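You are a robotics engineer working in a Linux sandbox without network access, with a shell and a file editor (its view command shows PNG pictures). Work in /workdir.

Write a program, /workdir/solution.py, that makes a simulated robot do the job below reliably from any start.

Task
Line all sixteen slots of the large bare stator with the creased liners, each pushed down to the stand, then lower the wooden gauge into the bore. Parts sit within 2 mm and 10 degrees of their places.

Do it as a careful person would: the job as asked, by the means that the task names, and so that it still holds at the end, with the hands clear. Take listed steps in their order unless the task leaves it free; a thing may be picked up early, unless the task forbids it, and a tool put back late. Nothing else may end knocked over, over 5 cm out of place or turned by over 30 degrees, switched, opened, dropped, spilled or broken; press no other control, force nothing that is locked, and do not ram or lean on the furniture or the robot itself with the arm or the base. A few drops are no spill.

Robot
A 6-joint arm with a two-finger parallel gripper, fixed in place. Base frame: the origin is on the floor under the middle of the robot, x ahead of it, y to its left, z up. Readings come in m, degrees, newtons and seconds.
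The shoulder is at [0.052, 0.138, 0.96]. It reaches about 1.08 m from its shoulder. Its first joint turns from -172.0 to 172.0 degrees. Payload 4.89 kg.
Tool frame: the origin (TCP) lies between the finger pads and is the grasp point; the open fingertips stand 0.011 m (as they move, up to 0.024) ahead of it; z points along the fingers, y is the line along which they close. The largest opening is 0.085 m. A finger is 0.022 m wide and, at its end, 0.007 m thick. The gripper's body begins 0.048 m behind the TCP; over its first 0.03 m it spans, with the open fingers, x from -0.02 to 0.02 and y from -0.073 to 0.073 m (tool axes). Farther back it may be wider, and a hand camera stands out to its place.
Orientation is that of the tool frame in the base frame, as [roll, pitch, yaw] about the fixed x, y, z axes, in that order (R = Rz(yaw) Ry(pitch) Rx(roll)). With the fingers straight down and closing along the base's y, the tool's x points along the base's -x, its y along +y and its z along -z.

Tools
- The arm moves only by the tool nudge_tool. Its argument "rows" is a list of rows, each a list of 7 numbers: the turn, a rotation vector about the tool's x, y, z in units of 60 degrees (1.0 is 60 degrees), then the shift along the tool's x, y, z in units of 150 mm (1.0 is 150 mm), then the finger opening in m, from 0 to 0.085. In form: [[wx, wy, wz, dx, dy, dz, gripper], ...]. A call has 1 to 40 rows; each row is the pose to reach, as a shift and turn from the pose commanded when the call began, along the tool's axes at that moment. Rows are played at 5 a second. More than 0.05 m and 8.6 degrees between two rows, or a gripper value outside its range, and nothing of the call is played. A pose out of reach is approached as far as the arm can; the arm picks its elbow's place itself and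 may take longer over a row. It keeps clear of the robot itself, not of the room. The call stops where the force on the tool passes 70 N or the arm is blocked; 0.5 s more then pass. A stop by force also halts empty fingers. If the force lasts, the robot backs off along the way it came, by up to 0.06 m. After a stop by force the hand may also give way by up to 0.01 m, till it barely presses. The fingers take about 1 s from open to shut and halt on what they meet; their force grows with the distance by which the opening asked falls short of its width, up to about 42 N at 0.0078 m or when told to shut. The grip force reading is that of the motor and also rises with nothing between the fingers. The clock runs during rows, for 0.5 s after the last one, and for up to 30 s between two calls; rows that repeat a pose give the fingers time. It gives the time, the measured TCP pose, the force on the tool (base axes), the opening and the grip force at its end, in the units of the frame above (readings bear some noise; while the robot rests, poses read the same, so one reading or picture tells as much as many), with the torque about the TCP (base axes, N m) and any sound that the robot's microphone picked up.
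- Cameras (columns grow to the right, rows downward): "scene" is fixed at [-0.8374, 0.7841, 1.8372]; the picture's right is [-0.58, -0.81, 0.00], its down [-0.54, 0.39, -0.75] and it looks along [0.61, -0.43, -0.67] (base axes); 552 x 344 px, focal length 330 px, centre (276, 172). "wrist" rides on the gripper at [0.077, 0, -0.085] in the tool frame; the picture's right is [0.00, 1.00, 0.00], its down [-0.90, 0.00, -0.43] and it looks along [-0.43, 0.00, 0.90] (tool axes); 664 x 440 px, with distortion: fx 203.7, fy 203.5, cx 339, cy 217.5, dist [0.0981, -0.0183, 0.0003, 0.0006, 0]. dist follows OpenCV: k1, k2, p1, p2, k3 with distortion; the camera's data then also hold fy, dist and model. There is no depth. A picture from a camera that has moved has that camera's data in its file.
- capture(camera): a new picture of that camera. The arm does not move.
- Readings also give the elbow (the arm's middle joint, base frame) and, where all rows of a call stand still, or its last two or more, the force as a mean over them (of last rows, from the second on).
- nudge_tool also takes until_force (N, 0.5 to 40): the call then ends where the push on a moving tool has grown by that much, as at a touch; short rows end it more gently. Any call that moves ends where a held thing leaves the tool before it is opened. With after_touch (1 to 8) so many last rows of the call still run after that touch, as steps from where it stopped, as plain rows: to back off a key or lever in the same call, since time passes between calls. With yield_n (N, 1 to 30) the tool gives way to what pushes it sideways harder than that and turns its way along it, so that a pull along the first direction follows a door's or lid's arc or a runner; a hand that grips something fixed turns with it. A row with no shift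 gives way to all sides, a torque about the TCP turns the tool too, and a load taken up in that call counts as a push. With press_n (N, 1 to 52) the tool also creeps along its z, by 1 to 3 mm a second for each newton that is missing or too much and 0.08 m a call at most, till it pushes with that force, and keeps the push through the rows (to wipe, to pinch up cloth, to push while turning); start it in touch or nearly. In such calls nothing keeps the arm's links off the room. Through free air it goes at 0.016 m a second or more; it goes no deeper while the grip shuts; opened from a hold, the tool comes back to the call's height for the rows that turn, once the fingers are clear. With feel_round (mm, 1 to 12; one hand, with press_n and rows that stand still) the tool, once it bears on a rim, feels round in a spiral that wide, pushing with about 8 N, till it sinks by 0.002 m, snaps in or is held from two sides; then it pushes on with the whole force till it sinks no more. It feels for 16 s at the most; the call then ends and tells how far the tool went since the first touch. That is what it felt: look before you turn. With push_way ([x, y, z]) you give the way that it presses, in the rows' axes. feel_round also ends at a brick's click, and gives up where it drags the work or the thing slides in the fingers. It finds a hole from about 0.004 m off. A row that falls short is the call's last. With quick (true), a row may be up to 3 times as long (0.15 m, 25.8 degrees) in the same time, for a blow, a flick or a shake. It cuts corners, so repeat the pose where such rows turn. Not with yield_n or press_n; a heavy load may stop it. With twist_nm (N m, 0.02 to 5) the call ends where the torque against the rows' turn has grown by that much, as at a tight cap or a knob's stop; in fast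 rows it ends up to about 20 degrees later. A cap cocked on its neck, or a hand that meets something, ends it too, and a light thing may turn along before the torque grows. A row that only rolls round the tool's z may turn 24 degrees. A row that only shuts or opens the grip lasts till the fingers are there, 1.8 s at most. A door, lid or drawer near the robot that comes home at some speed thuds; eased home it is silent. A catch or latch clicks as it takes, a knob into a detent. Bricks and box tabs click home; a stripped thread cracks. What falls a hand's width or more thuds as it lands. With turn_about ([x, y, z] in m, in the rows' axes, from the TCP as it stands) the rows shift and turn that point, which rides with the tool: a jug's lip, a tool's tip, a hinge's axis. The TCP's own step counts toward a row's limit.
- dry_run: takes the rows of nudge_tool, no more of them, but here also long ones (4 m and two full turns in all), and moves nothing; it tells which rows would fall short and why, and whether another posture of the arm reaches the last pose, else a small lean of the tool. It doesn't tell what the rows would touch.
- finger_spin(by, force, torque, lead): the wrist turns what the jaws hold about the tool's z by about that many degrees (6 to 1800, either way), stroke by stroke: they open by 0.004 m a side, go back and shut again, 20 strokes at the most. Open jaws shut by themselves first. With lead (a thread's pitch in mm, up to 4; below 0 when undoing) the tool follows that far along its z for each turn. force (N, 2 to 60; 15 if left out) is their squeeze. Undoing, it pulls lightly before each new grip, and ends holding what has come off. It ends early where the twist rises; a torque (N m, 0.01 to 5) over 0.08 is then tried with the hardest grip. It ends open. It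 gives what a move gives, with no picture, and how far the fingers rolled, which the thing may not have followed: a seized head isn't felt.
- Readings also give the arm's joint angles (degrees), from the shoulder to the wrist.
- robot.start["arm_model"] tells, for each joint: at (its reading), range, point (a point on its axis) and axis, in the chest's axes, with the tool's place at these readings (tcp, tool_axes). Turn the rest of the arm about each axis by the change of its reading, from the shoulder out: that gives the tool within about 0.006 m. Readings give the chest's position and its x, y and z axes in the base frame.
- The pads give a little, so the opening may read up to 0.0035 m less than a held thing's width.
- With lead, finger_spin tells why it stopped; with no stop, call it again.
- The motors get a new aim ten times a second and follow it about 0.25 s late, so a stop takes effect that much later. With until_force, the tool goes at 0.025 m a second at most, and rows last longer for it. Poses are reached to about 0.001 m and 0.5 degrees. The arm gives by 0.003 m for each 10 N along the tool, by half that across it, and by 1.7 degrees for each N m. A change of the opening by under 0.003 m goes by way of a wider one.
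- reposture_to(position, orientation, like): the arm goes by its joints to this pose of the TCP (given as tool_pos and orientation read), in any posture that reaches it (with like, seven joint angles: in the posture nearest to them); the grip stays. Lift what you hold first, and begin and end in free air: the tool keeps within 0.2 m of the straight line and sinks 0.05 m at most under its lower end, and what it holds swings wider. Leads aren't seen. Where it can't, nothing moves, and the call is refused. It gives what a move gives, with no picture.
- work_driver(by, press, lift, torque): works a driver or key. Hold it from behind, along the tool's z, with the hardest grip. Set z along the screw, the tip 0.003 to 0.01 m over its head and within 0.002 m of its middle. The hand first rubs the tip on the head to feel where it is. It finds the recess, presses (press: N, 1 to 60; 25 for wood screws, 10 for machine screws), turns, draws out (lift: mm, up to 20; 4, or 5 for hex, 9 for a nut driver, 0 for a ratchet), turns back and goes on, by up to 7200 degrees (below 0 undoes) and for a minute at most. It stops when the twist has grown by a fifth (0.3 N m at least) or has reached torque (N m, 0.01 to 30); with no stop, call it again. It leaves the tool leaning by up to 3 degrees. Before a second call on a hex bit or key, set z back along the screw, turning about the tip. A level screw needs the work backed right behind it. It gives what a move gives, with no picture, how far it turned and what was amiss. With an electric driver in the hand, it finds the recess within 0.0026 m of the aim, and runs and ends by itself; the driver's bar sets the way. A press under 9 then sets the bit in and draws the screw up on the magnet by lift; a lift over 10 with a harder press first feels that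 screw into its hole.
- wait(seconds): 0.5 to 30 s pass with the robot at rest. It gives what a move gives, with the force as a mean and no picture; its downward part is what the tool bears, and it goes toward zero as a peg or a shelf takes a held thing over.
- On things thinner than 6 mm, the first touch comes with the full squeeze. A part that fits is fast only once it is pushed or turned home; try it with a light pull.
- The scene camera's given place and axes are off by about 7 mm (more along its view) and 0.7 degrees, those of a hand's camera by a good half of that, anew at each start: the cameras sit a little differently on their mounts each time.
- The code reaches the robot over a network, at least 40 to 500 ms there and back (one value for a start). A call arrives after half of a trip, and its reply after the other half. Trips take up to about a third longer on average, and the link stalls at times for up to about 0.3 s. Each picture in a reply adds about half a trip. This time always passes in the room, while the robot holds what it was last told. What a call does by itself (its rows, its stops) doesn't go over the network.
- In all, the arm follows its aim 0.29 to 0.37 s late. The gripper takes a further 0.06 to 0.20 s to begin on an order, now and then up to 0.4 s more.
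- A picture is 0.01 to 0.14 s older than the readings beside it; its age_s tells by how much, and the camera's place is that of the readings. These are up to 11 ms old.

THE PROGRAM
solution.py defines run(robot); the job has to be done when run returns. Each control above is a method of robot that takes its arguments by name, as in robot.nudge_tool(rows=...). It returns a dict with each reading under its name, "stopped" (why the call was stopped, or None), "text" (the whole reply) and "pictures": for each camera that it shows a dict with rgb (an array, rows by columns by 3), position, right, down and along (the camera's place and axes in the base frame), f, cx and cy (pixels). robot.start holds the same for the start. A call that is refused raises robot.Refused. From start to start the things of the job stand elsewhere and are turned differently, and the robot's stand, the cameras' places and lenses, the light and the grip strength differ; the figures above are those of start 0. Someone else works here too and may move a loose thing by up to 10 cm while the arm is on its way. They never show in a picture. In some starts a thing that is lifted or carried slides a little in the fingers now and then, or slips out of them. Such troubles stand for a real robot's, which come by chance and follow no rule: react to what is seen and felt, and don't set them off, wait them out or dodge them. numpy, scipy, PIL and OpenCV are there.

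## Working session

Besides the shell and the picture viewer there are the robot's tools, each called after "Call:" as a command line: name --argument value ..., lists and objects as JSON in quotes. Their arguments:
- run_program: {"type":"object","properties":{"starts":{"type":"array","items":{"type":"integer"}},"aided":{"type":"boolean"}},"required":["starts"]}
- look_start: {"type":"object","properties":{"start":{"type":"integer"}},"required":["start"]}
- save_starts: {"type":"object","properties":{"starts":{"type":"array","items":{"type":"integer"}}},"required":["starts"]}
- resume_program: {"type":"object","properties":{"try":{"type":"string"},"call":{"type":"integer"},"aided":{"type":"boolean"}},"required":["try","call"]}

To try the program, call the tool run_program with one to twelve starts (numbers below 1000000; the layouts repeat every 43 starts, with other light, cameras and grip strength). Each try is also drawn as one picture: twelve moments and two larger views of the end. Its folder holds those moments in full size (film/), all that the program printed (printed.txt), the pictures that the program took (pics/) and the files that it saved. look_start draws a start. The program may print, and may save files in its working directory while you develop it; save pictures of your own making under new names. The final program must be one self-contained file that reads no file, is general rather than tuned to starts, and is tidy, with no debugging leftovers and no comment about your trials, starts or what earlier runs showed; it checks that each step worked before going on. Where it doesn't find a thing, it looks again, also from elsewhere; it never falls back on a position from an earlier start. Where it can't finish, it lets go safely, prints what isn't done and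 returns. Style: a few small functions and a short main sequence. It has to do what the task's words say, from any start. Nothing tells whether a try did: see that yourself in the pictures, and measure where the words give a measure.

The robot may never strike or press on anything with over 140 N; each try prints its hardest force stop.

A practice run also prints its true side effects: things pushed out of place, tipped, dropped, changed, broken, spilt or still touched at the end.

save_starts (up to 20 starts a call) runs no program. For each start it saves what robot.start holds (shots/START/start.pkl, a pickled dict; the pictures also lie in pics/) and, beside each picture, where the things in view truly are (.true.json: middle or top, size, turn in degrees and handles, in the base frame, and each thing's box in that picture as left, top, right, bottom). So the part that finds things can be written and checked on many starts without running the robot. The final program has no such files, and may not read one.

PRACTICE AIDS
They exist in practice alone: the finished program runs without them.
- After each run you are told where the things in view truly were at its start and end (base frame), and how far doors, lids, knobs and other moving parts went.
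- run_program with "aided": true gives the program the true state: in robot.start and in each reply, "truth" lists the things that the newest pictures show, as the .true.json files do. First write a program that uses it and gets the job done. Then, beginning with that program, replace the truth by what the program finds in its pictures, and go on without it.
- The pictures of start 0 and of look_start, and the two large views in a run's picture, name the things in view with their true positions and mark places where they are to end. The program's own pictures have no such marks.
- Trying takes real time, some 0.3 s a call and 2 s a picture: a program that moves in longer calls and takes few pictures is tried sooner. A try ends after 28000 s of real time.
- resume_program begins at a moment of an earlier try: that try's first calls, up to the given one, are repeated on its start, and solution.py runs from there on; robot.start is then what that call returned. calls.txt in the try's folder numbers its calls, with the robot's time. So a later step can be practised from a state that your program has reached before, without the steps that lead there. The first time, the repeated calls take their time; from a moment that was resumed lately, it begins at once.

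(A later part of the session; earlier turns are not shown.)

```bash
cd /workdir && cat src/g_act.py src/h_gauge.py src/i_main.py dev/logger.py dev/build.sh
```

```text
# ---------------------------------------------------------------- handling liners

MISSES = 1.4 * MM * np.array([(0, 0), (0, 0), (1, 0), (-1, 0), (0, 1), (0, -1), (1, 1), (-1, -1), (1, -1), (-1, 1)])


def look_closer(arm, bench, pick):
    """The liner's pose from two close pictures."""
    views, tool = [], pick.liner @ inv(pick.grip)
    for pose in (bench.viewpoint(pick.liner[:3, 3], 0.085, roll_of(tool)), raised(tool, 0.06)):
        travel(arm, bench, pose, OPEN)
        views.append(arm.look())
    standing = abs(pick.liner[2, 2]) > 0.9999
    liner, score = fit(LINER, views, pick.liner, [1.2, 1.2, 1.5], [0, 0, 5] if standing else [3, 3, 5])
    log("closer", score, inv(pick.liner) @ liner)
    if score < 0.55:
        raise Lost("a liner is no longer where it was")
    if standing:
        views += nearest_views(bench.views + bench.latest, liner[:3, 3], 8)
        liner = raised(fit(RIM, views, liner, [1.2, 1.2, 2], [0, 0, 5], prior=0.001)[0], -RIM_GLARE)
        log("  rim", liner)
        if abs(liner[2, 3] - HALF_LENGTH - bench.level) < 4 * MM:
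            liner[2, 3] = bench.level + HALF_LENGTH
    return liner


def pinched(grips):
    """The same grips with the liner midway between the pads."""
    return shift(y=-np.where(np.abs(grips[..., 1, 2]) > 0.7, grips[..., 1, 3], across_pads(grips)[0])) @ grips


def pick_up(arm, bench, pick):
    """Grip a liner and lift it; gives its pose in the tool's frame."""
    liner = look_closer(arm, bench, pick)
    tool = liner @ inv(pick.grip)
    arm.move(raised(tool, 0.03), pick.width + 2 * SLACK, rest=2)
    arm.centre(tool)
    # A liner that lies is only held well if the fingertips reach down to what it lies on.
    if not (arm.descend(tool[2, 3] + 5 * MM, 3 * MM, 3)
            and arm.descend(tool[2, 3] - (0 if is_upright(liner) else 4 * MM), 1.5 * MM, 3)):
        log("  touch", (arm.pose[2, 3] - tool[2, 3]) * 1000)
        if arm.pose[2, 3] - tool[2, 3] > 3 * MM:
            raise Lost("the fingers came down on something")
        arm.move(raised(arm.aim, 0.5 * MM + drawn_back(pick.width + 2 * SLACK) - drawn_back(pick.width)))
    grip = pinched(inv(arm.pose) @ liner)
    arm.move(opening=0.0, rest=2)
    log("pick", (inv(tool) @ arm.pose)[:3, 3] * 1000, "width", arm.width * 1000, pick.width * 1000, arm.reply["gripper_force"], grip)
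    if abs(arm.width - pick.width) > 7 * MM or not arm.move(raised(arm.aim, 0.03), step=0.015):
        raise Lost("a grip on a liner failed")
    return grip


def in_hand(arm, grip):
    """See whether the held liner has slid, and where to. One picture does not tell how deep it lies."""
    if arm.width < 6 * MM:
        raise Lost("a liner slipped out of the fingers")
    view, tool, pads = arm.look(), arm.pose, shift(z=0.015)

    def slid(steps):
        turned = pinched(grip @ turn("z", steps[..., 5]))
        return pads @ offset(steps * [1, 1, 0, 1, 1, 0]) @ inv(pads) @ turned

    def score(steps):
        grips = slid(steps)
        doubts = np.c_[steps[:, [1, 3, 4, 5]] / [0.5 * MM, DEG, 2 * DEG, 3 * DEG],
                       (across_pads(grips)[1] - arm.width) / (0.4 * MM)]
        return LINER.match([view], tool @ grips, held=True) - 0.003 * np.minimum(doubts ** 2, 25).sum(1)

    starts = grid(np.arange(-14, 15) * MM, [0], [0], [0], [-0.1, 0, 0.1], np.arange(-4, 5) / 6)
    step, merit = max((search(score, [MM, 0.4 * MM, 0, 0.7 * DEG, 2 * DEG, 4 * DEG], start, 0.001, 150, 10)
                       for start in starts[np.argsort(-score(starts))[:4]]), key=lambda found: found[1])
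    seen = step.copy()
    # The grip as planned is better known than a picture shows it, so only clear changes count.
    if abs(step[4]) < 4 * DEG:
        step[[0, 4]] = step[0] + step[4] * apply(inv(pads) @ grip, -HALF_LENGTH * UP[None])[0, 2], 0
    step *= np.abs(step) > [1.5 * MM, 1, 1, 1, 0, 8 * DEG]
    log("in hand", merit, "moved", abs(step[0]) * 1000 + abs(step[4:]).sum() / DEG, seen[:3] * 1000, seen[3:] / DEG, "w", arm.width * 1000, slid(step))
    return slid(step)


def carry(arm, bench, grip, liner):
    """Bring the held liner to a pose; gives its pose in the tool's frame on arrival."""
    travel(arm, bench, liner @ inv(grip), load=apply(grip, LINER_BODY[::25]))
    return in_hand(arm, grip) if arm.width < 0.03 else grip


def feel_in(arm, tool, grip, depth):
    """Lower what is held past a pose at the mouth of a hole; tells how far it sank.

    The tool gives way sideways, and where the thing wedges, it turns the way that the hole twists it.
    """
    if arm.move(raised(tool, 0.004), step=4 * MM, until_force=3):
        arm.centre(tool)
        log("  hover", (arm.pose - tool)[:3, 3] * 1000)
        arm.descend(tool[2, 3] - 3 * MM, 1.2 * MM, 4, yield_n=1)
    for _ in range(5):
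        if arm.pose[2, 3] > tool[2, 3] - MM or arm.descend(tool[2, 3] - depth, 2.5 * MM, 9, yield_n=1):
            break
        if arm.pose[2, 3] < tool[2, 3] - depth + 7 * MM:
            break
        axis = frame((arm.aim @ grip)[:3, 3])
        twist = arm.reply["wrist_torque"] + np.cross((arm.aim - axis)[:3, 3], arm.reply["contact_force"])
        log("  wedged", (tool - arm.pose)[2, 3] * 1000, twist[2])
        arm.move(axis @ turn("z", np.copysign(3.5 * DEG, twist[2])) @ inv(axis) @ arm.aim)
    return tool[2, 3] - arm.pose[2, 3]


def insert(arm, bench, grip, slot):
    """Lower the held liner into a slot; tells whether it went in, and its pose in the tool's frame."""
    mouth = raised(slot, STACK_HEIGHT)
    grip = carry(arm, bench, grip, raised(mouth, 0.025))
    for miss in MISSES[:6]:
        tool = mouth @ inv(grip) @ shift(*miss)
        depth = min(0.022, apply(tool, FINGERS)[:, 2].min() - bench.stator[2, 3] - 0.012)
        if not in_reach(tool) or depth < 0.01:
            break
        sunk = feel_in(arm, tool, grip, depth)
        log("  insert", miss * 1000, (inv(mouth) @ arm.pose @ grip @ [0, 0, -HALF_LENGTH, 1] + [0, 0, HALF_LENGTH, 0])[:3] * 1000, depth * 1000, arm.reply["contact_force"])
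        if sunk > 8 * MM:
            return True, grip
        arm.move(raised(arm.aim, 0.022 + max(sunk, 0)), step=0.01)
        # The height at which it met the stator's face tells how deep it lies in the fingers.
        grip = in_hand(arm, inv(tool) @ raised(tool @ grip, sunk if sunk < 3 * MM else 0))
    return False, grip


def push_home(arm, bench, index):
    """Press a liner down with shut fingers till its top is felt at the seated height."""
    rise = bench.rises[index]
    tool = rolled(bench.slots[index, :3, 3] + (HALF_LENGTH + TIP) * UP, -UP, roll_of(arm.aim))
    if np.linalg.norm((arm.aim - tool)[:2, 3]) > 0.03:
        travel(arm, bench, raised(tool, rise + 0.012), 0.0)
    arm.move(raised(tool, rise + 0.008), 0.0, rest=3)
    for force in (6, 20):
        touched = not arm.descend(tool[2, 3] - 0.004 - force * 0.3 * MM, 2.5 * MM, force)
        bench.rises[index] = max(0, arm.pose[2, 3] - tool[2, 3])
        log("  push", touched, (arm.pose[2, 3] - tool[2, 3]) * 1000)
        if bench.rises[index] < 2 * MM:
            break
    arm.move(raised(arm.aim, 0.025))
    if not touched:
        raise Lost("a liner was not felt in its slot")


def put_down(arm, bench, grip, width, attitudes):
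    """Put the held liner on a free spot; gives its pose there."""
    spot = choose_spot(bench, grip, width, attitudes)
    if spot is None:
        raise Lost("there is no free spot for a liner")
    tool = spot @ inv(carry(arm, bench, grip, raised(spot, 0.03)))
    if arm.move(raised(tool, 0.008), step=5 * MM, until_force=3):
        arm.move(raised(tool, -0.012), step=1.5 * MM, until_force=2)
    log("  put", (arm.pose[2, 3] - tool[2, 3]) * 1000, spot, "tool", tool, roll_of(tool) / DEG)
    arm.move(opening=width + 0.014, rest=3)
    arm.move(raised(arm.aim, 0.04), step=0.01)
    views = []
    for ahead in (0, 0.06):
        travel(arm, bench, bench.viewpoint(spot[:3, 3], 0.085, 0, ahead), OPEN)
        views.append(arm.look())
    bench.latest = views
    liner, score = fit_liner(views, spot, [3, 3, 2], 0 if is_upright(spot) else 4)
    log("  stood", score, inv(spot) @ liner)
    if score < 0.62:
        raise Lost("a liner did not stay as it was put")
    return liner


def line_slots(arm, bench):
    """Put the loose liners into the empty slots and push each one home."""
    for _ in range(60):
        if not bench.empty.any():
            return
        job = next_job(bench)
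        if job is None:
            break
        pick, attitudes, liner = job
        log("job", pick.liner, "cost", pick.cost, "kind", None if attitudes is None else len(attitudes), "tool", pick.liner @ inv(pick.grip))
        grip = pick_up(arm, bench, pick)
        bench.liners = [other for other in bench.liners if other is not liner]
        index, inside = choose_slot(bench, pick.grip), False
        if attitudes is None:
            inside, grip = insert(arm, bench, grip, bench.slots[index])
        if inside:
            bench.rises[index] = (arm.pose @ grip)[2, 3] - bench.slots[index, 2, 3]
            arm.move(opening=pick.width + 0.01, rest=2)
            arm.move(raised(arm.aim, 0.025))
            push_home(arm, bench, index)
            log("LINED", index, (~bench.empty).sum())
        else:
            bench.liners.append(put_down(arm, bench, grip, pick.width, STANDING if attitudes is None else attitudes))
    raise Lost(f"{bench.empty.sum()} slots are still empty")


def views_around(arm, bench, point, height):
    views = []
    for roll in (-150, -50, 50, 150):
        travel(arm, bench, bench.viewpoint(point, height, roll * DEG, ahead=0.02), OPEN)
        views.append(arm.look())
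    return views


def check_slots(arm, bench):
    """See that all sixteen liners are in, and feel once more for those that seem to stand high."""
    bench.rises = slot_rises(views_around(arm, bench, bench.stator[:3, 3], 0.07), bench.stator)
    log("CHECK", bench.rises * 1000)
    for index in np.flatnonzero(bench.rises > 2 * MM):
        push_home(arm, bench, index)
    if not (bench.rises <= 2 * MM).all():
        raise Lost("not all liners are down on the stand")


# ---------------------------------------------------------------- gauge

GAUGE = Outline(chain(arc(0.0435, 0, 2 * np.pi, 48), 0.0425) + chain(arc(0.0135, 0, 2 * np.pi, 24), 0.0723), 0.01)


def find_gauge(arm, bench):
    """The gauge shows as a round plateau; its frame lies in the middle of its foot."""
    plateau = np.abs(bench.relief.opened(0.06) - bench.level - 0.045) < 0.006
    fits = [fit(GAUGE, nearest_views(bench.views, top), frame(np.r_[top[:2], bench.level]), [3, 3, 0], [0, 0, 0])
            for top, _ in bench.relief.blobs(plateau) if nearest_views(bench.views, top)]
    gauge, score = max(fits, key=lambda found: found[1], default=(None, 0))
    log("gauge", gauge, score)
    if score > 0.4:
        gauge, score = fit(GAUGE, views_around(arm, bench, gauge[:3, 3], 0.135), gauge, [1.5, 1.5, 0], [0, 0, 0])
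    log("gauge closer", gauge, score)
    if score < 0.4:
        raise Lost("the gauge was not found")
    return gauge


def set_gauge(arm, bench):
    """Lift the gauge by its handle and lower it into the bore, down to the stand."""
    gauge, floor = find_gauge(arm, bench), raised(bench.stator, -STACK_HEIGHT)
    ways = [rolled(gauge[:3, 3] + 0.075 * UP, -UP, 0.0) @ shift(z=TIP) @ turn("y", lean * DEG) @ shift(z=-TIP)
            for lean in (0, -8, -16, -24)]
    tool = next((way for way in ways if in_reach(raised(way, 0.09))), ways[-1])
    travel(arm, bench, raised(tool, 0.035), 0.045)
    arm.move(tool, step=4 * MM, rest=2, until_force=4)
    grip = inv(arm.pose) @ gauge
    grip[1, 3] = 0
    arm.move(opening=0.0, rest=3)
    log("gauge grip", arm.width, grip)
    if not 0.02 < arm.width < 0.031:
        raise Lost("the grip on the gauge failed")
    floor[:3, :3] = (rolled(floor[:3, 3], -UP, 0.0) @ inv(rolled(gauge[:3, 3], -UP, 0.0)) @ gauge)[:3, :3]
    foot = np.c_[arc(0.044, 0, 2 * np.pi, 24), np.zeros(25)]
    travel(arm, bench, raised(floor, 0.06) @ inv(grip), load=apply(grip, foot))
    view = arm.look()
    seen, score = fit(GAUGE, [view], arm.pose @ grip, [3, 3, 3], [1, 1, 0], held=True)
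    log("gauge in hand", score, inv(arm.pose @ grip) @ seen)
    for miss in MISSES:
        tool = raised(floor, STACK_HEIGHT) @ inv(grip) @ shift(*miss)
        sunk = feel_in(arm, tool, grip, STACK_HEIGHT + 5 * MM)
        log("  gauge insert", (inv(floor) @ arm.pose @ grip)[:3, 3] * 1000, arm.reply["contact_force"])
        if sunk > STACK_HEIGHT - 2.5 * MM:
            arm.move(opening=0.045, rest=3)
            arm.move(raised(arm.aim, 0.05))
            views_around(arm, bench, bench.stator[:3, 3], 0.115)
            return
        arm.move(raised(arm.aim, 0.01 + max(sunk, 0)), step=5 * MM)
    raise Unfinished("the gauge did not go into the bore")


# ---------------------------------------------------------------- the job

def let_go(arm):
    """Set down whatever is held, open the fingers and lift the hand clear."""
    if arm.opening == 0 and arm.width > 5 * MM:
        with suppress(Lost):
            arm.move(raised(arm.aim, -0.15), step=3 * MM, until_force=3)
    arm.move(opening=min(OPEN, max(arm.opening, arm.width + 0.01)), rest=2)
    clear = raised(arm.aim, max(0, 0.92 - arm.aim[2, 3]))
    arm.move(clear if in_reach(clear) else pulled_in(clear), step=0.02)


def work(arm, stator):
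    """Go as far as the job goes from one survey of the bench."""
    bench = Bench(survey(arm, stator), stator)
    log("SURVEY", len(bench.liners), (~bench.empty).sum())
    line_slots(arm, bench)
    check_slots(arm, bench)
    set_gauge(arm, bench)


def run(robot):
    arm = Arm(robot)
    TAG[0] = "cal"
    try:
        stator = calibrate(arm, find_stator(arm))
        KEEP.update(stator=stator, mount=arm.mount); log("stator", stator)
        for _ in range(ROUNDS):
            try:
                work(arm, stator)
                break
            except Lost as trouble:
                print(f"Looking again: {trouble}.")
                log("LOST", trouble)
                let_go(arm)
        else:
            raise Unfinished("too many rounds")
        print("All sixteen slots are lined and the gauge is in the bore.")
    except (Unfinished, robot.Refused) as trouble:
        print(f"Not done: {trouble}.")
    let_go(arm)

# ==== dev harness
import pickle, time
np.set_printoptions(precision=2, suppress=True, linewidth=220)
LOG, TAG = [], [""]
_f = [None]
def _fmt(v):
    if isinstance(v, np.ndarray) and v.shape == (4, 4):
        return "<%s z%s x%s>" % ((v[:3, 3] * 1000).round(1), v[:3, 2].round(3), v[:3, 0].round(2))
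    if isinstance(v, (float, np.floating)): return "%.3f" % v
    if isinstance(v, (list, tuple)): return "[" + " ".join(_fmt(k) for k in v) + "]"
    return str(v)
CALLS = [0]
def log(*a):
    if _f[0] is None: _f[0] = open("log.txt", "w")
    _f[0].write("c%d p%d " % (CALLS[0], len(LOG)) + " ".join(_fmt(v) for v in a) + "\n"); _f[0].flush()
class Spy:
    def __init__(s, robot): s.r = robot; s.start = robot.start; s.Refused = robot.Refused; s.last = robot.start
    def capture(s, camera):
        CALLS[0] += 1
        r = s.r.capture(camera=camera)
        if camera == "wrist":
            p = dict(r["pictures"]["wrist"]); p["png"] = cv2.imencode(".png", p.pop("rgb"))[1]
            LOG.append(dict(picture=p, truth=r.get("truth"), tag=TAG[0], call=CALLS[0], last={k: v for k, v in s.last.items() if k not in ("pictures", "truth")}))
        return r
    def __getattr__(s, name):
        def call(**kw):
            CALLS[0] += 1
            s.last = r = getattr(s.r, name)(**kw)
            if (r["stopped"] and "as much as was asked" not in r["stopped"]) or "out of reach" in r["text"] or "sound" in r["text"]: log("  reply:", r["stopped"], "|", [l for l in r["text"].split("\n") if "reach" in l or "sound" in l])
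            return r
        return call
KEEP = {}
_run = run
def run(robot):
    t = time.process_time()
    try: _run(Spy(robot))
    finally:
        log("cpu", time.process_time() - t)
        pickle.dump(dict(log=LOG, **KEEP), open("log.pkl", "wb"))
LYING_FIRST = False
cd /workdir; cat src/*.py dev/logger.py > solution.py; python3 -c "import solution"
```

```bash
cd /workdir && sh dev/build.sh && cat dev/stat.py dev/show.sh dev/det3.py dev/sim3.py dev/util.py && ls runs && df -h /workdir /tmp
```

```text
import sys,re,glob,numpy as np
for run in sys.argv[1:]:
  for d in sorted(glob.glob('/workdir/runs/%s*'%run)):
    try: L=open(d+'/log.txt').read().split('\n')
    except Exception: continue
    seq=''
    for l in L:
        w=l.split()
        if len(w)<3: continue
        k=w[2]
        if k=='SURVEY': seq+=' [S%s+%s]'%(w[3],w[4])
        elif k=='job':
            kind=re.search(r'kind (\S+)',l).group(1); seq+=' '+{'None':'','24':'^','48':'_'}[kind]
            if abs(float(re.search(r'z\[([^\]]*)\]',l).group(1).split()[2]))<0.99: seq+='L'
        elif k=='in':
            m=float(w[6]) if w[5]=='moved' else 0; seq+='s%d'%round(m) if m>2.5 else 's' if m>1.5 else ''
        elif k=='insert': seq+='i'
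        elif k=='wedged': seq+='w'
        elif k=='put': seq+='p'
        elif k=='touch': seq+='t'
        elif k=='push' and float(w[4])>2: seq+='P'
        elif k=='LOST': seq+='<%s %s: %s>'%(w[0],w[1],' '.join(w[3:]))
        elif k=='CHECK':
            v=np.array(re.sub(r'[\[\]]',' ',l.split('CHECK')[1]).split(),float); seq+=' [C%.1f..%.1f]'%(v.min(),v.max())
        elif k=='gauge' and w[3]=='insert': seq+=' G'
        elif k=='blocked': seq+='B'
        elif k=='reply:' : seq+='!'
        elif k=='cpu': seq+=' (%s %s cpu %d)'%(w[0],w[1],float(w[3]))
    print(d.split('/')[-1],seq)
show () 
{ 
    awk -v a=$2 -v b=$3 '{n=substr($1,2)+0} n>=a && n<=b' runs/$1/log.txt | grep -v "rise\|seen" | sed 's/ z\[0\. 0\. 1\.\]//; s/  */ /g' | cut -c1-${4:-215}
}
from util import *
S=source()
def errs(T,L):
    t=min(L,key=lambda t:np.linalg.norm(T[:3,3]-t['centre'])); d=(T[:3,3]-t['centre'])*1000
    return t,d,np.degrees(np.arccos(min(1,abs(T[2,2]))))
for r in sys.argv[1:]:
    D=load(S,r); idx=[i for i,l in enumerate(D['log']) if l['tag']=='survey'][:45]; V=[D['view'](i) for i in idx]; st=S.squared([D['view'](i) for i in range(1,11)],D['stator'])
    L=[t for t in truth(D,range(idx[-1]+1)) if 'slot liner' in t['name']]; level=st[2,3]-0.061
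    f='/tmp/sp_%s.pkl'%r
    if not os.path.exists(f) or os.environ.get("NEW"): pickle.dump(S.surface_points(V,level),open(f,'wb'))
    P,pale=pickle.load(open(f,'rb')); t0=time.time()
    rec=[]; orig=S.fit_liner
    def spy(*a):
        o=orig(*a); rec.append((a[3],*o)); return o
    S.fit_liner=spy; F=S.find_liners(V,P,pale,st,[]); S.fit_liner=orig
    out={}
    for tilt,p,s in rec:
        t,d,tl=errs(p,L); ok=np.linalg.norm(d)<6 and abs(tl-min(t['tilt'],180-t['tilt']))<12
        out.setdefault((tilt>0,ok),[]).append((s,d,tl,t['tilt']))
    print(r,len(F),'%.0fs'%(time.time()-t0),'stand true min %.2f'%min(o[0] for o in out[False,True]),'dz %.1f'%np.mean([o[1][2] for o in out[False,True]]),'false max %.2f'%max([o[0] for o in out.get((False,False),[])]+[0]),'strip false',np.sort([o[0] for o in out.get((True,False),[])])[-3:])
    for o in out.get((True,True),[]): print('      %.2f'%o[0],o[1].round(1),'%.0f %d'%o[2:])
    print('   missed',[(S.apply(np.linalg.inv(st),np.array([t['centre']]))[0].round(2).tolist(),t['tilt']) for t in L if min(np.linalg.norm(T[:3,3]-t['centre']) for T in F)>0.004],flush=True)
from util import *
S=source(); S.TAG=['']; globals().update({k:v for k,v in S.__dict__.items() if not k.startswith('__') and k not in('load','truth','sheet','source')})
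def fmt(v): return "<%s z%s x%s>" % ((v[:3, 3] * 1000).round(0), v[:3, 2].round(2), v[:3, 0].round(2))
D=load(S,sys.argv[1]); k=int(sys.argv[2])
idx=[i for i,l in enumerate(D['log']) if l['tag']=='survey'][45*k:45*k+45]; V=[D['view'](i) for i in idx]; st=D['stator']
b=Bench(V,st); ims=[]
np.set_printoptions(threshold=99999,linewidth=250)
for L in b.liners:
    if is_upright(L): continue
    print(fmt(L),fmt(inv(st)@L))
    for fam in (FROM_ASIDE,ANYHOW):
        p=ranked_picks(b,L,fam); print(len(p),[(round(k.cost,1),round(k.width,3)) for k in p[:5]])
    g=grid(np.arange(0.048,-0.05,-0.006),np.arange(0.048,-0.05,-0.004),[0]); P=apply(frame(L[:3,3],st[:3,:3]),g)
    if len(sys.argv)>3:
        for r in np.int32(np.rint((b.relief.under(P)-b.level)*1000)).reshape(-1,25): print(' '.join('%2d'%v if v else ' .' for v in r))
    for w in nearest_views(V,L[:3,3],8)[::2]:
        x,y=np.int32(w.pixels(L[:3,3])); ims.append(cv2.resize(cv2.getRectSubPix(w.rgb[...,::-1].copy(),(130,130),(float(x),float(y))),None,fx=2.5,fy=2.5,interpolation=cv2.INTER_CUBIC))
sheet(ims,4)
import sys, os, pickle, time, glob
os.environ["OMP_NUM_THREADS"] = "1"
import numpy as np, cv2
np.set_printoptions(precision=2, suppress=True, linewidth=220)
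def source(*names):
    import types
    m = types.ModuleType("sol"); m.log = lambda *a: None; m.LYING_FIRST = False; m.TAG = [""]
    for n in names or sorted(os.path.basename(f) for f in glob.glob("/workdir/src/*.py")):
        exec(compile(open("/workdir/src/" + n).read(), "/workdir/src/" + n, "exec"), m.__dict__)
    return m
def load(S, run):
    D = pickle.load(open("/workdir/runs/%s/log.pkl" % run, "rb"))
    def view(i):
        p = dict(D["log"][i]["picture"]); p["rgb"] = cv2.imdecode(p["png"], 1)
        return S.View(p, D["mount"])
    D["view"] = view
    return D
def truth(D, idx=None):
    seen = {}
    for i, l in enumerate(D["log"]):
        if idx is not None and i not in idx: continue
        for t in l["truth"] or []:
            if not any(k["name"] == t["name"] and np.linalg.norm(np.subtract(k["centre"], t["centre"])) < 0.004 for k in seen.values()): seen[len(seen)] = t
    return list(seen.values())
def sheet(ims, n, path="/tmp/a.png"):
    ims = list(ims)
    while len(ims) % n: ims.append(ims[0] * 0)
    cv2.imwrite(path, np.vstack([np.hstack(ims[i:i + n]) for i in range(0, len(ims), n)]))
002_start1
005_start0
006_start26
007_start20
007_start27
007_start32
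008_start20
008_start27
008_start32
009_start32
010_start32
011_start32
012_start0
012_start26
013_start0
013_start1
013_start11
013_start12
013_start18
013_start2
013_start21
013_start26
013_start28
013_start35
013_start41
013_start5
014_start27
015_start21
015_start26
016_start21
017_start21
018_start2
018_start21
018_start26
018_start27
019_start21
Filesystem      Size  Used Avail Use% Mounted on
/dev/vda        252G  3.7G   78G   5% /
/dev/vda        252G  3.7G   78G   5% /
```

Call:
run_program --starts '[51,65,77,46]' --aided true

```text
start 51: the program ran to its end; ended at 1683 s after 1158 calls; force stops 0; side effects: none; picture: runs/020_start51/film.png
truly, at the start (base frame, m): creased slot liner middle [0.341, 0.866, 0.765], turned -148.0 degrees; creased slot liner middle [0.287, 0.59, 0.765], turned -149.0 degrees; creased slot liner middle [0.109, 0.634, 0.765], turned -29.0 degrees; creased slot liner middle [0.212, 0.791, 0.779], turned -137.0 degrees; creased slot liner middle [0.222, 0.923, 0.765], turned 105.0 degrees; creased slot liner middle [0.074, 0.712, 0.765], turned -155.0 degrees; creased slot liner middle [0.151, 0.681, 0.765], turned 61.0 degrees; creased slot liner middle [0.276, 0.526, 0.765], turned 21.0 degrees; creased slot liner middle [0.337, 0.427, 0.75], turned -36.0 degrees; creased slot liner middle [0.524, 0.462, 0.765], turned -128.0 degrees; creased slot liner middle [0.322, 0.461, 0.765], turned -156.0 degrees; creased slot liner middle [0.576, 0.49, 0.765], turned 144.0 degrees; creased slot liner middle [0.165, 0.62, 0.765], turned -42.0 degrees; creased slot liner middle [0.247, 0.673, 0.765], turned 41.0 degrees; creased slot liner middle [0.366, 0.56, 0.746], turned -138.0 degrees; creased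 slot liner middle [0.565, 0.532, 0.765], turned -20.0 degrees
truly, at the end (base frame, m): creased slot liner middle [0.41, 0.756, 0.785], turned 45.0 degrees; creased slot liner middle [0.318, 0.738, 0.785], turned 158.0 degrees; creased slot liner middle [0.33, 0.756, 0.785], turned 135.0 degrees; creased slot liner middle [0.37, 0.773, 0.785], turned 90.0 degrees; creased slot liner middle [0.391, 0.768, 0.785], turned 68.0 degrees; creased slot liner middle [0.422, 0.738, 0.785], turned 23.0 degrees; creased slot liner middle [0.426, 0.717, 0.785], turned 0.0 degrees; creased slot liner middle [0.318, 0.695, 0.785], turned -158.0 degrees; creased slot liner middle [0.392, 0.664, 0.785], turned -68.0 degrees; creased slot liner middle [0.422, 0.695, 0.785], turned -22.0 degrees; creased slot liner middle [0.313, 0.716, 0.785], turned 179.0 degrees; creased slot liner middle [0.33, 0.676, 0.785], turned -136.0 degrees; creased slot liner middle [0.41, 0.677, 0.785], turned -45.0 degrees; creased slot liner middle [0.348, 0.769, 0.785], turned 111.0 degrees; creased slot liner middle [0.348, 0.664, 0.785], turned -112.0 degrees; creased slot liner middle [0.37, 0.66, 0.785], turned -89.0 degrees
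Looking again: something slipped out of the fingers.
Looking again: something slipped out of the fingers.
Looking again: a liner is no longer where it was.
Looking again: something slipped out of the fingers.
All sixteen slots are lined and the gauge is in the bore.

start 65: the program ran to its end; ended at 1067 s after 576 calls; force stops 0; side effects: none; picture: runs/020_start65/film.png
truly, at the start (base frame, m): creased slot liner middle [0.261, 0.727, 0.765], turned -108.0 degrees; creased slot liner middle [0.184, 0.608, 0.765], turned -177.0 degrees; creased slot liner middle [0.079, 0.712, 0.765], turned 121.0 degrees; creased slot liner middle [0.28, 0.805, 0.765], turned 42.0 degrees; creased slot liner middle [0.25, 0.818, 0.746], turned 132.0 degrees; creased slot liner middle [0.322, 0.514, 0.765], turned 158.0 degrees; creased slot liner middle [0.25, 0.57, 0.765], turned -88.0 degrees; creased slot liner middle [0.325, 0.774, 0.765], turned 111.0 degrees; creased slot liner middle [0.322, 0.461, 0.765], turned 35.0 degrees; creased slot liner middle [0.289, 0.406, 0.765], turned 119.0 degrees; creased slot liner middle [0.501, 0.394, 0.765], turned 42.0 degrees; creased slot liner middle [0.178, 0.538, 0.765], turned -78.0 degrees; creased slot liner middle [0.469, 0.55, 0.765], turned 152.0 degrees; creased slot liner middle [0.449, 0.353, 0.746], turned -132.0 degrees; creased slot liner middle [0.253, 0.487, 0.765], turned -168.0 degrees; wooden bore gauge middle [0.539, 0.588, 0.777], turned -40.0 degrees
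truly, at the end (base frame, m): creased slot liner middle [0.422, 0.667, 0.785], turned 22.0 degrees; creased slot liner middle [0.33, 0.686, 0.785], turned 135.0 degrees; creased slot liner middle [0.348, 0.698, 0.785], turned 112.0 degrees; creased slot liner middle [0.392, 0.698, 0.785], turned 68.0 degrees; creased slot liner middle [0.348, 0.593, 0.785], turned -113.0 degrees; creased slot liner middle [0.313, 0.646, 0.785], turned 180.0 degrees; creased slot liner middle [0.422, 0.624, 0.785], turned -21.0 degrees; creased slot liner middle [0.37, 0.702, 0.785], turned 90.0 degrees; creased slot liner middle [0.391, 0.593, 0.785], turned -69.0 degrees; creased slot liner middle [0.37, 0.589, 0.785], turned -90.0 degrees; creased slot liner middle [0.318, 0.667, 0.785], turned 156.0 degrees; creased slot liner middle [0.41, 0.685, 0.785], turned 45.0 degrees; creased slot liner middle [0.41, 0.606, 0.785], turned -44.0 degrees; creased slot liner middle [0.426, 0.646, 0.785], turned 0.0 degrees; creased slot liner middle [0.33, 0.606, 0.785], turned -134.0 degrees; creased slot liner middle [0.318, 0.624, 0.785], turned -157.0 degrees
All sixteen slots are lined and the gauge is in the bore.

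start 77: the program ran to its end; ended at 1519 s after 905 calls; force stops 0; side effects: none; picture: runs/020_start77/film.png
truly, at the start (base frame, m): creased slot liner middle [0.042, 0.823, 0.765], turned -75.0 degrees; creased slot liner middle [0.181, 0.841, 0.765], turned -119.0 degrees; creased slot liner middle [0.173, 0.887, 0.765], turned 112.0 degrees; creased slot liner middle [0.164, 0.577, 0.765], turned -5.0 degrees; creased slot liner middle [-0.043, 0.734, 0.765], turned 129.0 degrees; creased slot liner middle [0.157, 0.735, 0.765], turned -150.0 degrees; creased slot liner middle [0.133, 0.676, 0.765], turned 87.0 degrees; creased slot liner middle [-0.003, 0.689, 0.765], turned -169.0 degrees; creased slot liner middle [0.375, 0.473, 0.779], turned 78.0 degrees; creased slot liner middle [0.271, 0.558, 0.765], turned -96.0 degrees; creased slot liner middle [0.293, 0.396, 0.765], turned -141.0 degrees; creased slot liner middle [0.234, 0.824, 0.765], turned 28.0 degrees; creased slot liner middle [0.467, 0.515, 0.765], turned -64.0 degrees; creased slot liner middle [0.157, 0.535, 0.765], turned 127.0 degrees; creased slot liner middle [0.366, 0.371, 0.75], turned 20.0 degrees; creased slot liner middle [0.413, 0.426, 0.746], turned 56.0 degrees
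truly, at the end (base frame, m): creased slot liner middle [0.277, 0.769, 0.785], turned 115.0 degrees; creased slot liner middle [0.299, 0.773, 0.785], turned 90.0 degrees; creased slot liner middle [0.321, 0.769, 0.785], turned 68.0 degrees; creased slot liner middle [0.339, 0.677, 0.785], turned -45.0 degrees; creased slot liner middle [0.259, 0.756, 0.785], turned 135.0 degrees; creased slot liner middle [0.351, 0.738, 0.785], turned 22.0 degrees; creased slot liner middle [0.247, 0.738, 0.785], turned 158.0 degrees; creased slot liner middle [0.356, 0.716, 0.785], turned -1.0 degrees; creased slot liner middle [0.247, 0.694, 0.785], turned -158.0 degrees; creased slot liner middle [0.243, 0.716, 0.785], turned 179.0 degrees; creased slot liner middle [0.259, 0.676, 0.785], turned -135.0 degrees; creased slot liner middle [0.339, 0.756, 0.785], turned 44.0 degrees; creased slot liner middle [0.351, 0.695, 0.785], turned -23.0 degrees; creased slot liner middle [0.321, 0.664, 0.785], turned -68.0 degrees; creased slot liner middle [0.299, 0.66, 0.785], turned -89.0 degrees; creased slot liner middle [0.277, 0.664, 0.785], turned -112.0 degrees
Looking again: something slipped out of the fingers.
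Looking again: a grip on a liner failed.
Looking again: the fingers came down on something.
All sixteen slots are lined and the gauge is in the bore.

start 46: the program ran to its end; ended at 1384 s after 870 calls; force stops 0; side effects: none; picture: runs/020_start46/film.png
truly, at the start (base frame, m): creased slot liner middle [0.206, 0.501, 0.765], turned -26.0 degrees; creased slot liner middle [0.313, 0.468, 0.765], turned 17.0 degrees; creased slot liner middle [0.14, 0.563, 0.765], turned 133.0 degrees; creased slot liner middle [0.173, 0.672, 0.779], turned -112.0 degrees; creased slot liner middle [0.336, 0.802, 0.765], turned 57.0 degrees; creased slot liner middle [0.265, 0.502, 0.765], turned 139.0 degrees; creased slot liner middle [0.207, 0.651, 0.779], turned 57.0 degrees; creased slot liner middle [0.264, 0.806, 0.765], turned -42.0 degrees; creased slot liner middle [0.295, 0.523, 0.765], turned 11.0 degrees; creased slot liner middle [0.545, 0.338, 0.765], turned 13.0 degrees; creased slot liner middle [0.511, 0.552, 0.765], turned -173.0 degrees; creased slot liner middle [0.493, 0.308, 0.765], turned -26.0 degrees; creased slot liner middle [0.261, 0.437, 0.765], turned -99.0 degrees; creased slot liner middle [0.266, 0.559, 0.765], turned 2.0 degrees; creased slot liner middle [0.63, 0.446, 0.765], turned -153.0 degrees; creased slot liner middle [0.38, 0.298, 0.765], turned -116.0 degrees
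truly, at the end (base frame, m): creased slot liner middle [0.405, 0.554, 0.785], turned -90.0 degrees; creased slot liner middle [0.427, 0.558, 0.785], turned -68.0 degrees; creased slot liner middle [0.445, 0.57, 0.785], turned -45.0 degrees; creased slot liner middle [0.384, 0.663, 0.785], turned 114.0 degrees; creased slot liner middle [0.427, 0.663, 0.785], turned 67.0 degrees; creased slot liner middle [0.349, 0.61, 0.785], turned 180.0 degrees; creased slot liner middle [0.462, 0.611, 0.785], turned 0.0 degrees; creased slot liner middle [0.445, 0.65, 0.785], turned 45.0 degrees; creased slot liner middle [0.353, 0.632, 0.785], turned 157.0 degrees; creased slot liner middle [0.457, 0.589, 0.785], turned -22.0 degrees; creased slot liner middle [0.457, 0.632, 0.785], turned 24.0 degrees; creased slot liner middle [0.353, 0.588, 0.785], turned -157.0 degrees; creased slot liner middle [0.383, 0.558, 0.785], turned -113.0 degrees; creased slot liner middle [0.365, 0.65, 0.785], turned 137.0 degrees; creased slot liner middle [0.405, 0.667, 0.785], turned 88.0 degrees; creased slot liner middle [0.365, 0.57, 0.785], turned -134.0 degrees
Looking again: something slipped out of the fingers.
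Looking again: something slipped out of the fingers.
All sixteen slots are lined and the gauge is in the bore.
```

```bash
cd /workdir && python3 dev/stat.py 020 && grep -n "LOST" -B8 runs/020_start51/log.txt | grep -v "rise\|seen" | cut -c1-230
```

```text
020_start46  [S16+0] i i i i i i i i i i i i !<c416 p94: something slipped out of the fingers> [S4+12] i i !<c565 p147: something slipped out of the fingers> [S2+14] i ^Ltp i [C-2.5..1.7]wwwww Gwwwww Gwwwww Gwwwww Gwwwww G Gwwwww G Gwww G (c870 p216 cpu 172)
020_start51  [S16+0] s5is3i i i !<c201 p68: something slipped out of the fingers> [S13+3] i i i i i i i !<c484 p136: something slipped out of the fingers> [S6+10] i ^Ltp i ^L<c662 p194: a liner is no longer where it was> [S4+12] ^Ltp i ^Ltp i _Lp ^Ltp wi ^Ltp i [C-2.5..-0.2]!<c1021 p283: something slipped out of the fingers> [S0+16] [C-2.3..-0.1] G (c1158 p341 cpu 321)
020_start65  [S16+0] i i i i i i i i i i i s9wwi i i ^Lp i ^Ltp i [C-2.6..-0.6] G (c576 p127 cpu 76)
020_start77  [S16+0] i i i i i i i i i s38wi i i i i ^Lt!<c464 p100: something slipped out of the fingers> [S2+14] ^Ltp i ^Lt<c619 p155: a grip on a liner failed> [S1+15] ^Lt<c724 p202: the fingers came down on something> [S1+15] ^Ltp i [C-2.1..0.3] G (c905 p268 cpu 228)
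39-c185 p66   insert [0. 0.] [  0.5    0.38 -21.78] 22.000 [-0.300 -0.700 0.800]
40-c189 p66   push True 0.190
41-c190 p66 LINED 2 3
42-c190 p66 job <[565.3 532.1 765.6] z[0. 0. 1.] x[ 0.96 -0.29  0.  ]> cost 0.492 kind None tool <[565.3 532.1 803.6] z[-0.  0. -1.] x[-0.29 -0.96  0.  ]>
43-c194 p68 closer 0.803 <[ 0.1 -0.1 -0.5] z[0. 0. 1.] x[ 1.   -0.04  0.  ]>
44-c194 p68   rim <[565.1 531.9 763.9] z[0. 0. 1.] x[ 0.94 -0.34  0.  ]>
45-c198 p68 pick [-0.94  0.08  1.31] width 19.600 19.500 21.300 <[ 0.8 -0.  36.5] z[ 0.  0. -1.] x[-0. -1. -0.]>
46-c201 p68   reply: stopped in row 1: the held thing left the tool; the commanded pose is now the measured one | []
47:c201 p68 LOST something slipped out of the fingers
--
116-c465 p134   insert [0. 0.] [  0.01   0.64 -21.9 ] 22.000 [-0.300 -0.100 0.200]
117-c469 p134   push True 0.090
118-c470 p134 LINED 12 10
119-c470 p134 job <[276.8 525.2 765.9] z[0. 0. 1.] x[0.93 0.36 0.  ]> cost 0.249 kind None tool <[276.5 525.2 799.9] z[-0. -0. -1.] x[ 0.11 -0.99  0.  ]>
120-c474 p136 closer 0.796 <[-0.2  0.1  0.9] z[0. 0. 1.] x[1.   0.02 0.  ]>
121-c474 p136   rim <[276.7 525.3 764.6] z[0. 0. 1.] x[0.93 0.36 0.  ]>
122-c481 p136 pick [0.5  0.93 0.31] width 19.600 19.338 21.800 <[-0.4 -0.2 33.8] z[-0.  0. -1.] x[-0.26 -0.97 -0.  ]>
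123-c484 p136   reply: stopped in row 20: the held thing left the tool; the commanded pose is now the measured one | []
124:c484 p136 LOST something slipped out of the fingers
--
156-c640 p191 pick [-0.93  1.33 -1.89] width 19.800 19.338 21.800 <[ 0.9 -0.2 35.7] z[ 0. -0. -1.] x[ 0.26 -0.97  0.  ]>
157-c644 p192 in hand 0.600 moved 0.000 [0.86 0.33 0.  ] [0.8  0.24 2.97] w 19.800 <[ 0.9 -0.2 35.7] z[ 0. -0. -1.] x[ 0.26 -0.97  0.  ]>
158-c648 p192   hover [ 0.03 -0.87  3.7 ]
159-c650 p192   insert [0. 0.] [  0.05   0.52 -22.01] 22.000 [-0.400 -0.200 0.900]
160-c654 p192   push True 0.090
161-c655 p192 LINED 11 12
162-c655 p192 job <[247.4 639.2 746.6] z[ 0.86 -0.51 -0.01] x[ 0.51  0.86 -0.03]> cost 6.340 kind 24 tool <[260.3 627.2 770.5] z[-0.14  0.25 -0.96] x[ 0.85 -0.46 -0.24]>
163-c662 p194 closer 0.131 <[-1.5 -0.7  0.2] z[-0.02 -0.02  1.  ] x[1.   0.   0.02]>
164:c662 p194 LOST a liner is no longer where it was
--
254-c1007 p279 CHECK [-1.87 -2.01 -0.74 -0.27 -1.76 -2.16 -0.19 -2.09 -1.98 -2.03 -1.93 -2.46 -2.2  -2.05 -2.   -0.82]
255-c1007 p279 gauge <[535.8 636.9 739.9] z[0. 0. 1.] x[1. 0. 0.]> 0.624
256-c1016 p283 gauge closer <[535.8 636.7 739.9] z[0. 0. 1.] x[1. 0. 0.]> 0.663
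257-c1019 p283 gauge grip 0.028 <[-0.6  0.  74.8] z[ 0.   -0.01 -1.  ] x[-0.73 -0.68  0.  ]>
258-c1021 p283   reply: stopped in row 1: the held thing left the tool; the commanded pose is now the measured one | []
259:c1021 p283 LOST something slipped out of the fingers
```

```bash
cd /workdir && for r in 77 46; do grep -n "LOST" -B7 runs/020_start$r/log.txt | grep -v "rise\|seen" | cut -c1-230; echo; done; ls runs/020_start51; cat runs/020_start51/printed.txt
```

```text
136-c446 p98   push True -0.269
137-c447 p98 LINED 8 14
138-c447 p98 job <[367.6 370.6 749.2] z[-0.35  0.94  0.03] x[-0.21 -0.11  0.97]> cost 13.030 kind 24 tool <[357.2 383.6 771.5] z[ 0.28 -0.12 -0.95] x[-0.29  0.94 -0.2 ]>
139-c455 p100 closer 0.689 <[ 1.1 -0.5  0.6] z[-0.02 -0.    1.  ] x[ 1.   -0.07  0.02]>
140-c459 p100   touch -2.333
141-c461 p100 pick [0.46 0.44 1.37] width 13.200 13.600 27.200 <[-11.2  -0.   24.3] z[ 0.97  0.   -0.24] x[-0.24  0.01 -0.97]>
142-c464 p100   reply: stopped in row 5: the held thing left the tool; the commanded pose is now the measured one | []
143:c464 p100 LOST something slipped out of the fingers
--
163-c601 p153   insert [0. 0.] [  0.28  -0.09 -21.2 ] 22.000 [-0.700 2.000 1.300]
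164-c605 p153   push True -0.269
165-c606 p153 LINED 10 15
166-c606 p153 job <[413.7 424.9 747.2] z[ 0.83 -0.55 -0.01] x[0.55 0.82 0.14]> cost 12.008 kind 24 tool <[430.9 419.3 770.7] z[-0.32 -0.03 -0.95] x[ 0.78 -0.58 -0.25]>
167-c613 p155 closer 0.784 <[-0.2 -0.4 -0.6] z[-0.    0.02  1.  ] x[ 1.   -0.02  0.  ]>
168-c617 p155   touch -1.253
169-c619 p155 pick [ 2.01 -0.27 -6.74] width 0.000 19.265 17.500 <[-12.7  -0.2  27.9] z[ 0.97  0.   -0.24] x[-0.08 -0.94 -0.33]>
170:c619 p155 LOST a grip on a liner failed
--
176-c712 p200 SURVEY 1 15
177-c712 p200 job <[410.3 422.8 747. ] z[ 0.8  -0.6   0.05] x[ 0.6   0.8  -0.06]> cost 15.992 kind 24 tool <[426.2 417.6 771.5] z[-0.29 -0.06 -0.95] x[ 0.75 -0.63 -0.19]>
178-c720 p202 closer 0.772 <[ 0.2 -0.   0.1] z[ 0.   -0.02  1.  ] x[ 1. -0. -0.]>
179-c724 p202   touch 17.439
180:c724 p202 LOST the fingers came down on something

115-c403 p92   push True 0.105
116-c404 p92 LINED 11 12
117-c404 p92 job <[492.9 307.  766.5] z[0. 0. 1.] x[ 0.91 -0.42  0.  ]> cost 0.521 kind None tool <[492.7 307.1 804.5] z[-0.  0. -1.] x[-0.17 -0.99 -0.  ]>
118-c408 p94 closer 0.696 <[ 0.  -0.5  0.8] z[0. 0. 1.] x[1. 0. 0.]>
119-c408 p94   rim <[492.5 307.2 764.9] z[0. 0. 1.] x[ 0.89 -0.45  0.  ]>
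120-c413 p94 pick [-1.48 -0.37 -0.61] width 19.600 19.338 34.000 <[ 1.3 -0.2 38.6] z[ 0. -0. -1.] x[ 0.26 -0.97  0.  ]>
121-c416 p94   reply: stopped in row 9: the held thing left the tool; the commanded pose is now the measured one | []
122:c416 p94 LOST something slipped out of the fingers
--
142-c552 p145   push True 0.005
143-c553 p145 LINED 10 14
144-c553 p145 job <[260.9 437.1 766.6] z[0. 0. 1.] x[-0.09 -1.    0.  ]> cost 0.143 kind None tool <[260.9 437.1 800.6] z[ 0.  0. -1.] x[-1.    0.09  0.  ]>
145-c557 p147 closer 0.640 <[-0.3 -0.9 -0. ] z[0. 0. 1.] x[ 1.   -0.07  0.  ]>
146-c557 p147   rim <[260.7 437.2 765.2] z[0. 0. 1.] x[-0.12 -0.99  0.  ]>
147-c562 p147 pick [-0.27  0.22 -0.61] width 20.000 19.500 33.300 <[ 0.2 -0.  34.6] z[ 0. -0. -1.] x[ 0. -1.  0.]>
148-c565 p147   reply: stopped in row 6: the held thing left the tool; the commanded pose is now the measured one | []
149:c565 p147 LOST something slipped out of the fingers

calls.txt
film
film.png
log.pkl
log.txt
pics
printed.txt
solution.py
Looking again: something slipped out of the fingers.
Looking again: something slipped out of the fingers.
Looking again: a liner is no longer where it was.
Looking again: something slipped out of the fingers.
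All sixteen slots are lined and the gauge is in the bore.
```

```bash
cd /workdir && . dev/show.sh; show 020_start46 720 870 200; echo; show 020_start51 1140 1160; show 020_start65 550 580; show 020_start77 880 910
```

```text
c724 p203 in hand 0.639 moved 0.000 [-1.44 0.76 0. ] [-0.13 1.05 -3.22] w 19.700 <[-1.5 0. 33.6] z[-0. -0. -1.] x[-0. 1. -0.]>
c726 p203 hover [ 0.07 -0.12 3.7 ]
c728 p203 insert [0. 0.] [ -0.12 0.65 -21.5 ] 22.000 [0.900 0.400 -0.200]
c732 p203 push True 0.205
c733 p203 LINED 9 16
c742 p207 CHECK [-1.85 1.43 1.68 -0.11 -0.06 -0.4 -0.12 -0.21 -1.6 -0.43 -0.55 -2. -2.5 -2.51 -2.28 -0.73]
c742 p207 gauge <[594.5 516.6 739.8] x[1. 0. 0.]> 0.575
c751 p211 gauge closer <[594.8 516.5 739.8] x[1. 0. 0.]> 0.595
c754 p211 gauge grip 0.028 <[ 0.2 0. 74.5] z[ 0. -0. -1.] x[-0.83 -0.55 -0. ]>
c758 p212 gauge in hand 0.517 <[ 0.9 2.1 -1.9] z[0.03 0.01 1. ] x[ 1. -0. -0.02]>
c759 p212 hover [0.5 0.21 3.9 ]
c761 p212 wedged 3.900 -0.000
c763 p212 wedged 3.800 -0.010
c765 p212 wedged 4.300 -0.010
c767 p212 wedged 5.200 0.020
c769 p212 wedged 4.900 -0.029
c770 p212 gauge insert [-0.08 0.03 36.4 ] [0.500 -0.900 -0.800]
c772 p212 hover [0.2 0.51 4.1 ]
c774 p212 wedged 3.400 -0.020
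c776 p212 wedged 3.400 0.010
c778 p212 wedged 3.700 0.071
c780 p212 wedged 4.200 -0.010
c782 p212 wedged 4.100 0.040
c783 p212 gauge insert [-0.04 -1.05 36.9 ] [-0.500 -2.000 0.200]
c785 p212 hover [0. 0.28 3.9 ]
c787 p212 wedged 4.105 0.040
c789 p212 wedged 5.005 -0.000
c791 p212 wedged 5.905 -0.031
c793 p212 wedged 5.905 -0.001
c795 p212 wedged 6.305 0.010
c796 p212 gauge insert [-2.26 -1.52 34.6 ] [-0.600 -1.100 -2.200]
c801 p212 hover [ 0.49 -0.75 3.8 ]
c803 p212 wedged 3.695 -0.030
c805 p212 wedged 3.795 -0.030
c807 p212 wedged 3.995 0.000
c809 p212 wedged 4.095 -0.010
c811 p212 wedged 4.195 0.020
c812 p212 gauge insert [-0.58 -0.66 36.9 ] [0.200 -0.200 -0.800]
c814 p212 hover [-0.14 0.3 3.5 ]
c816 p212 wedged 4.197 -0.030
c818 p212 wedged 4.297 -0.000
c820 p212 wedged 4.297 0.080
c822 p212 wedged 4.297 -0.030
c824 p212 wedged 4.297 0.010
c825 p212 gauge insert [-0.45 -1. 36.7 ] [0.300 0.000 0.300]
c827 p212 hover [0.53 0.02 4.4 ]
c828 p212 gauge insert [ 0.85 -1.26 42.6 ] [-0.600 -0.100 -2.100]
c831 p212 hover [-0.23 -0.23 4.4 ]
c833 p212 wedged 2.602 -0.039
c835 p212 wedged 3.102 -0.010
c837 p212 wedged 3.002 -0.009
c839 p212 wedged 3.302 -0.040
c841 p212 wedged 4.002 -0.059
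c842 p212 gauge insert [-1.32 -0.79 37.5 ] [-0.300 0.900 -1.500]
c844 p212 hover [-0.08 -0.35 4.2 ]
c845 p212 gauge insert [ 1.05 -0.63 43.6 ] [-0.600 -0.200 -1.700]
c850 p212 hover [ 0.44 -0.01 4.89]
c852 p212 wedged 3.407 0.010
c854 p212 wedged 3.907 -0.070
c856 p212 wedged 5.307 0.070
c858 p212 gauge insert [-0.28 -0.67 1.7 ] [1.300 1.700 -3.500]
c870 p216 cpu 172.236

c1142 p337 gauge in hand 0.542 <[-0.3 -0.4 0.7] z[0. 0.01 1. ] x[ 1. -0. -0.]>
c1144 p337 hover [0.2 0.32 4.6 ]
c1146 p337 gauge insert [0.32 0.16 0.2 ] [0.000 -0.200 -0.300]
c1158 p341 cpu 321.423
c552 p122 gauge closer <[538.8 587.9 739.8] x[1. 0. 0.]> 0.644
c555 p122 gauge grip 0.028 <[ 0.3 0. 74.5] z[ 0. -0. -1.] x[-0.76 -0.65 -0. ]>
c559 p123 gauge in hand 0.549 <[-0.6 -0.2 0.5] z[ 0. -0.01 1. ] x[ 1. 0. -0.]>
c562 p123 hover [0.04 0.11 3.6 ]
c564 p123 gauge insert [-0.45 0.11 0.2 ] [0.000 0.300 1.100]
c576 p127 cpu 76.328
c883 p263 gauge closer <[475.4 647.3 740.3] x[1. 0. 0.]> 0.664
c886 p263 gauge grip 0.028 <[-0.3 0. 74.5] z[ 0. 0. -1.] x[-0.68 -0.73 -0. ]>
c890 p264 gauge in hand 0.417 <[ 0.6 0.9 -0.8] z[0.01 0.01 1. ] x[ 1. -0. -0.01]>
c891 p264 hover [ 0.01 -0.2 3.9 ]
c893 p264 gauge insert [0.1 0.44 0.2 ] [-0.400 -0.600 0.700]
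c905 p268 cpu 228.583
```

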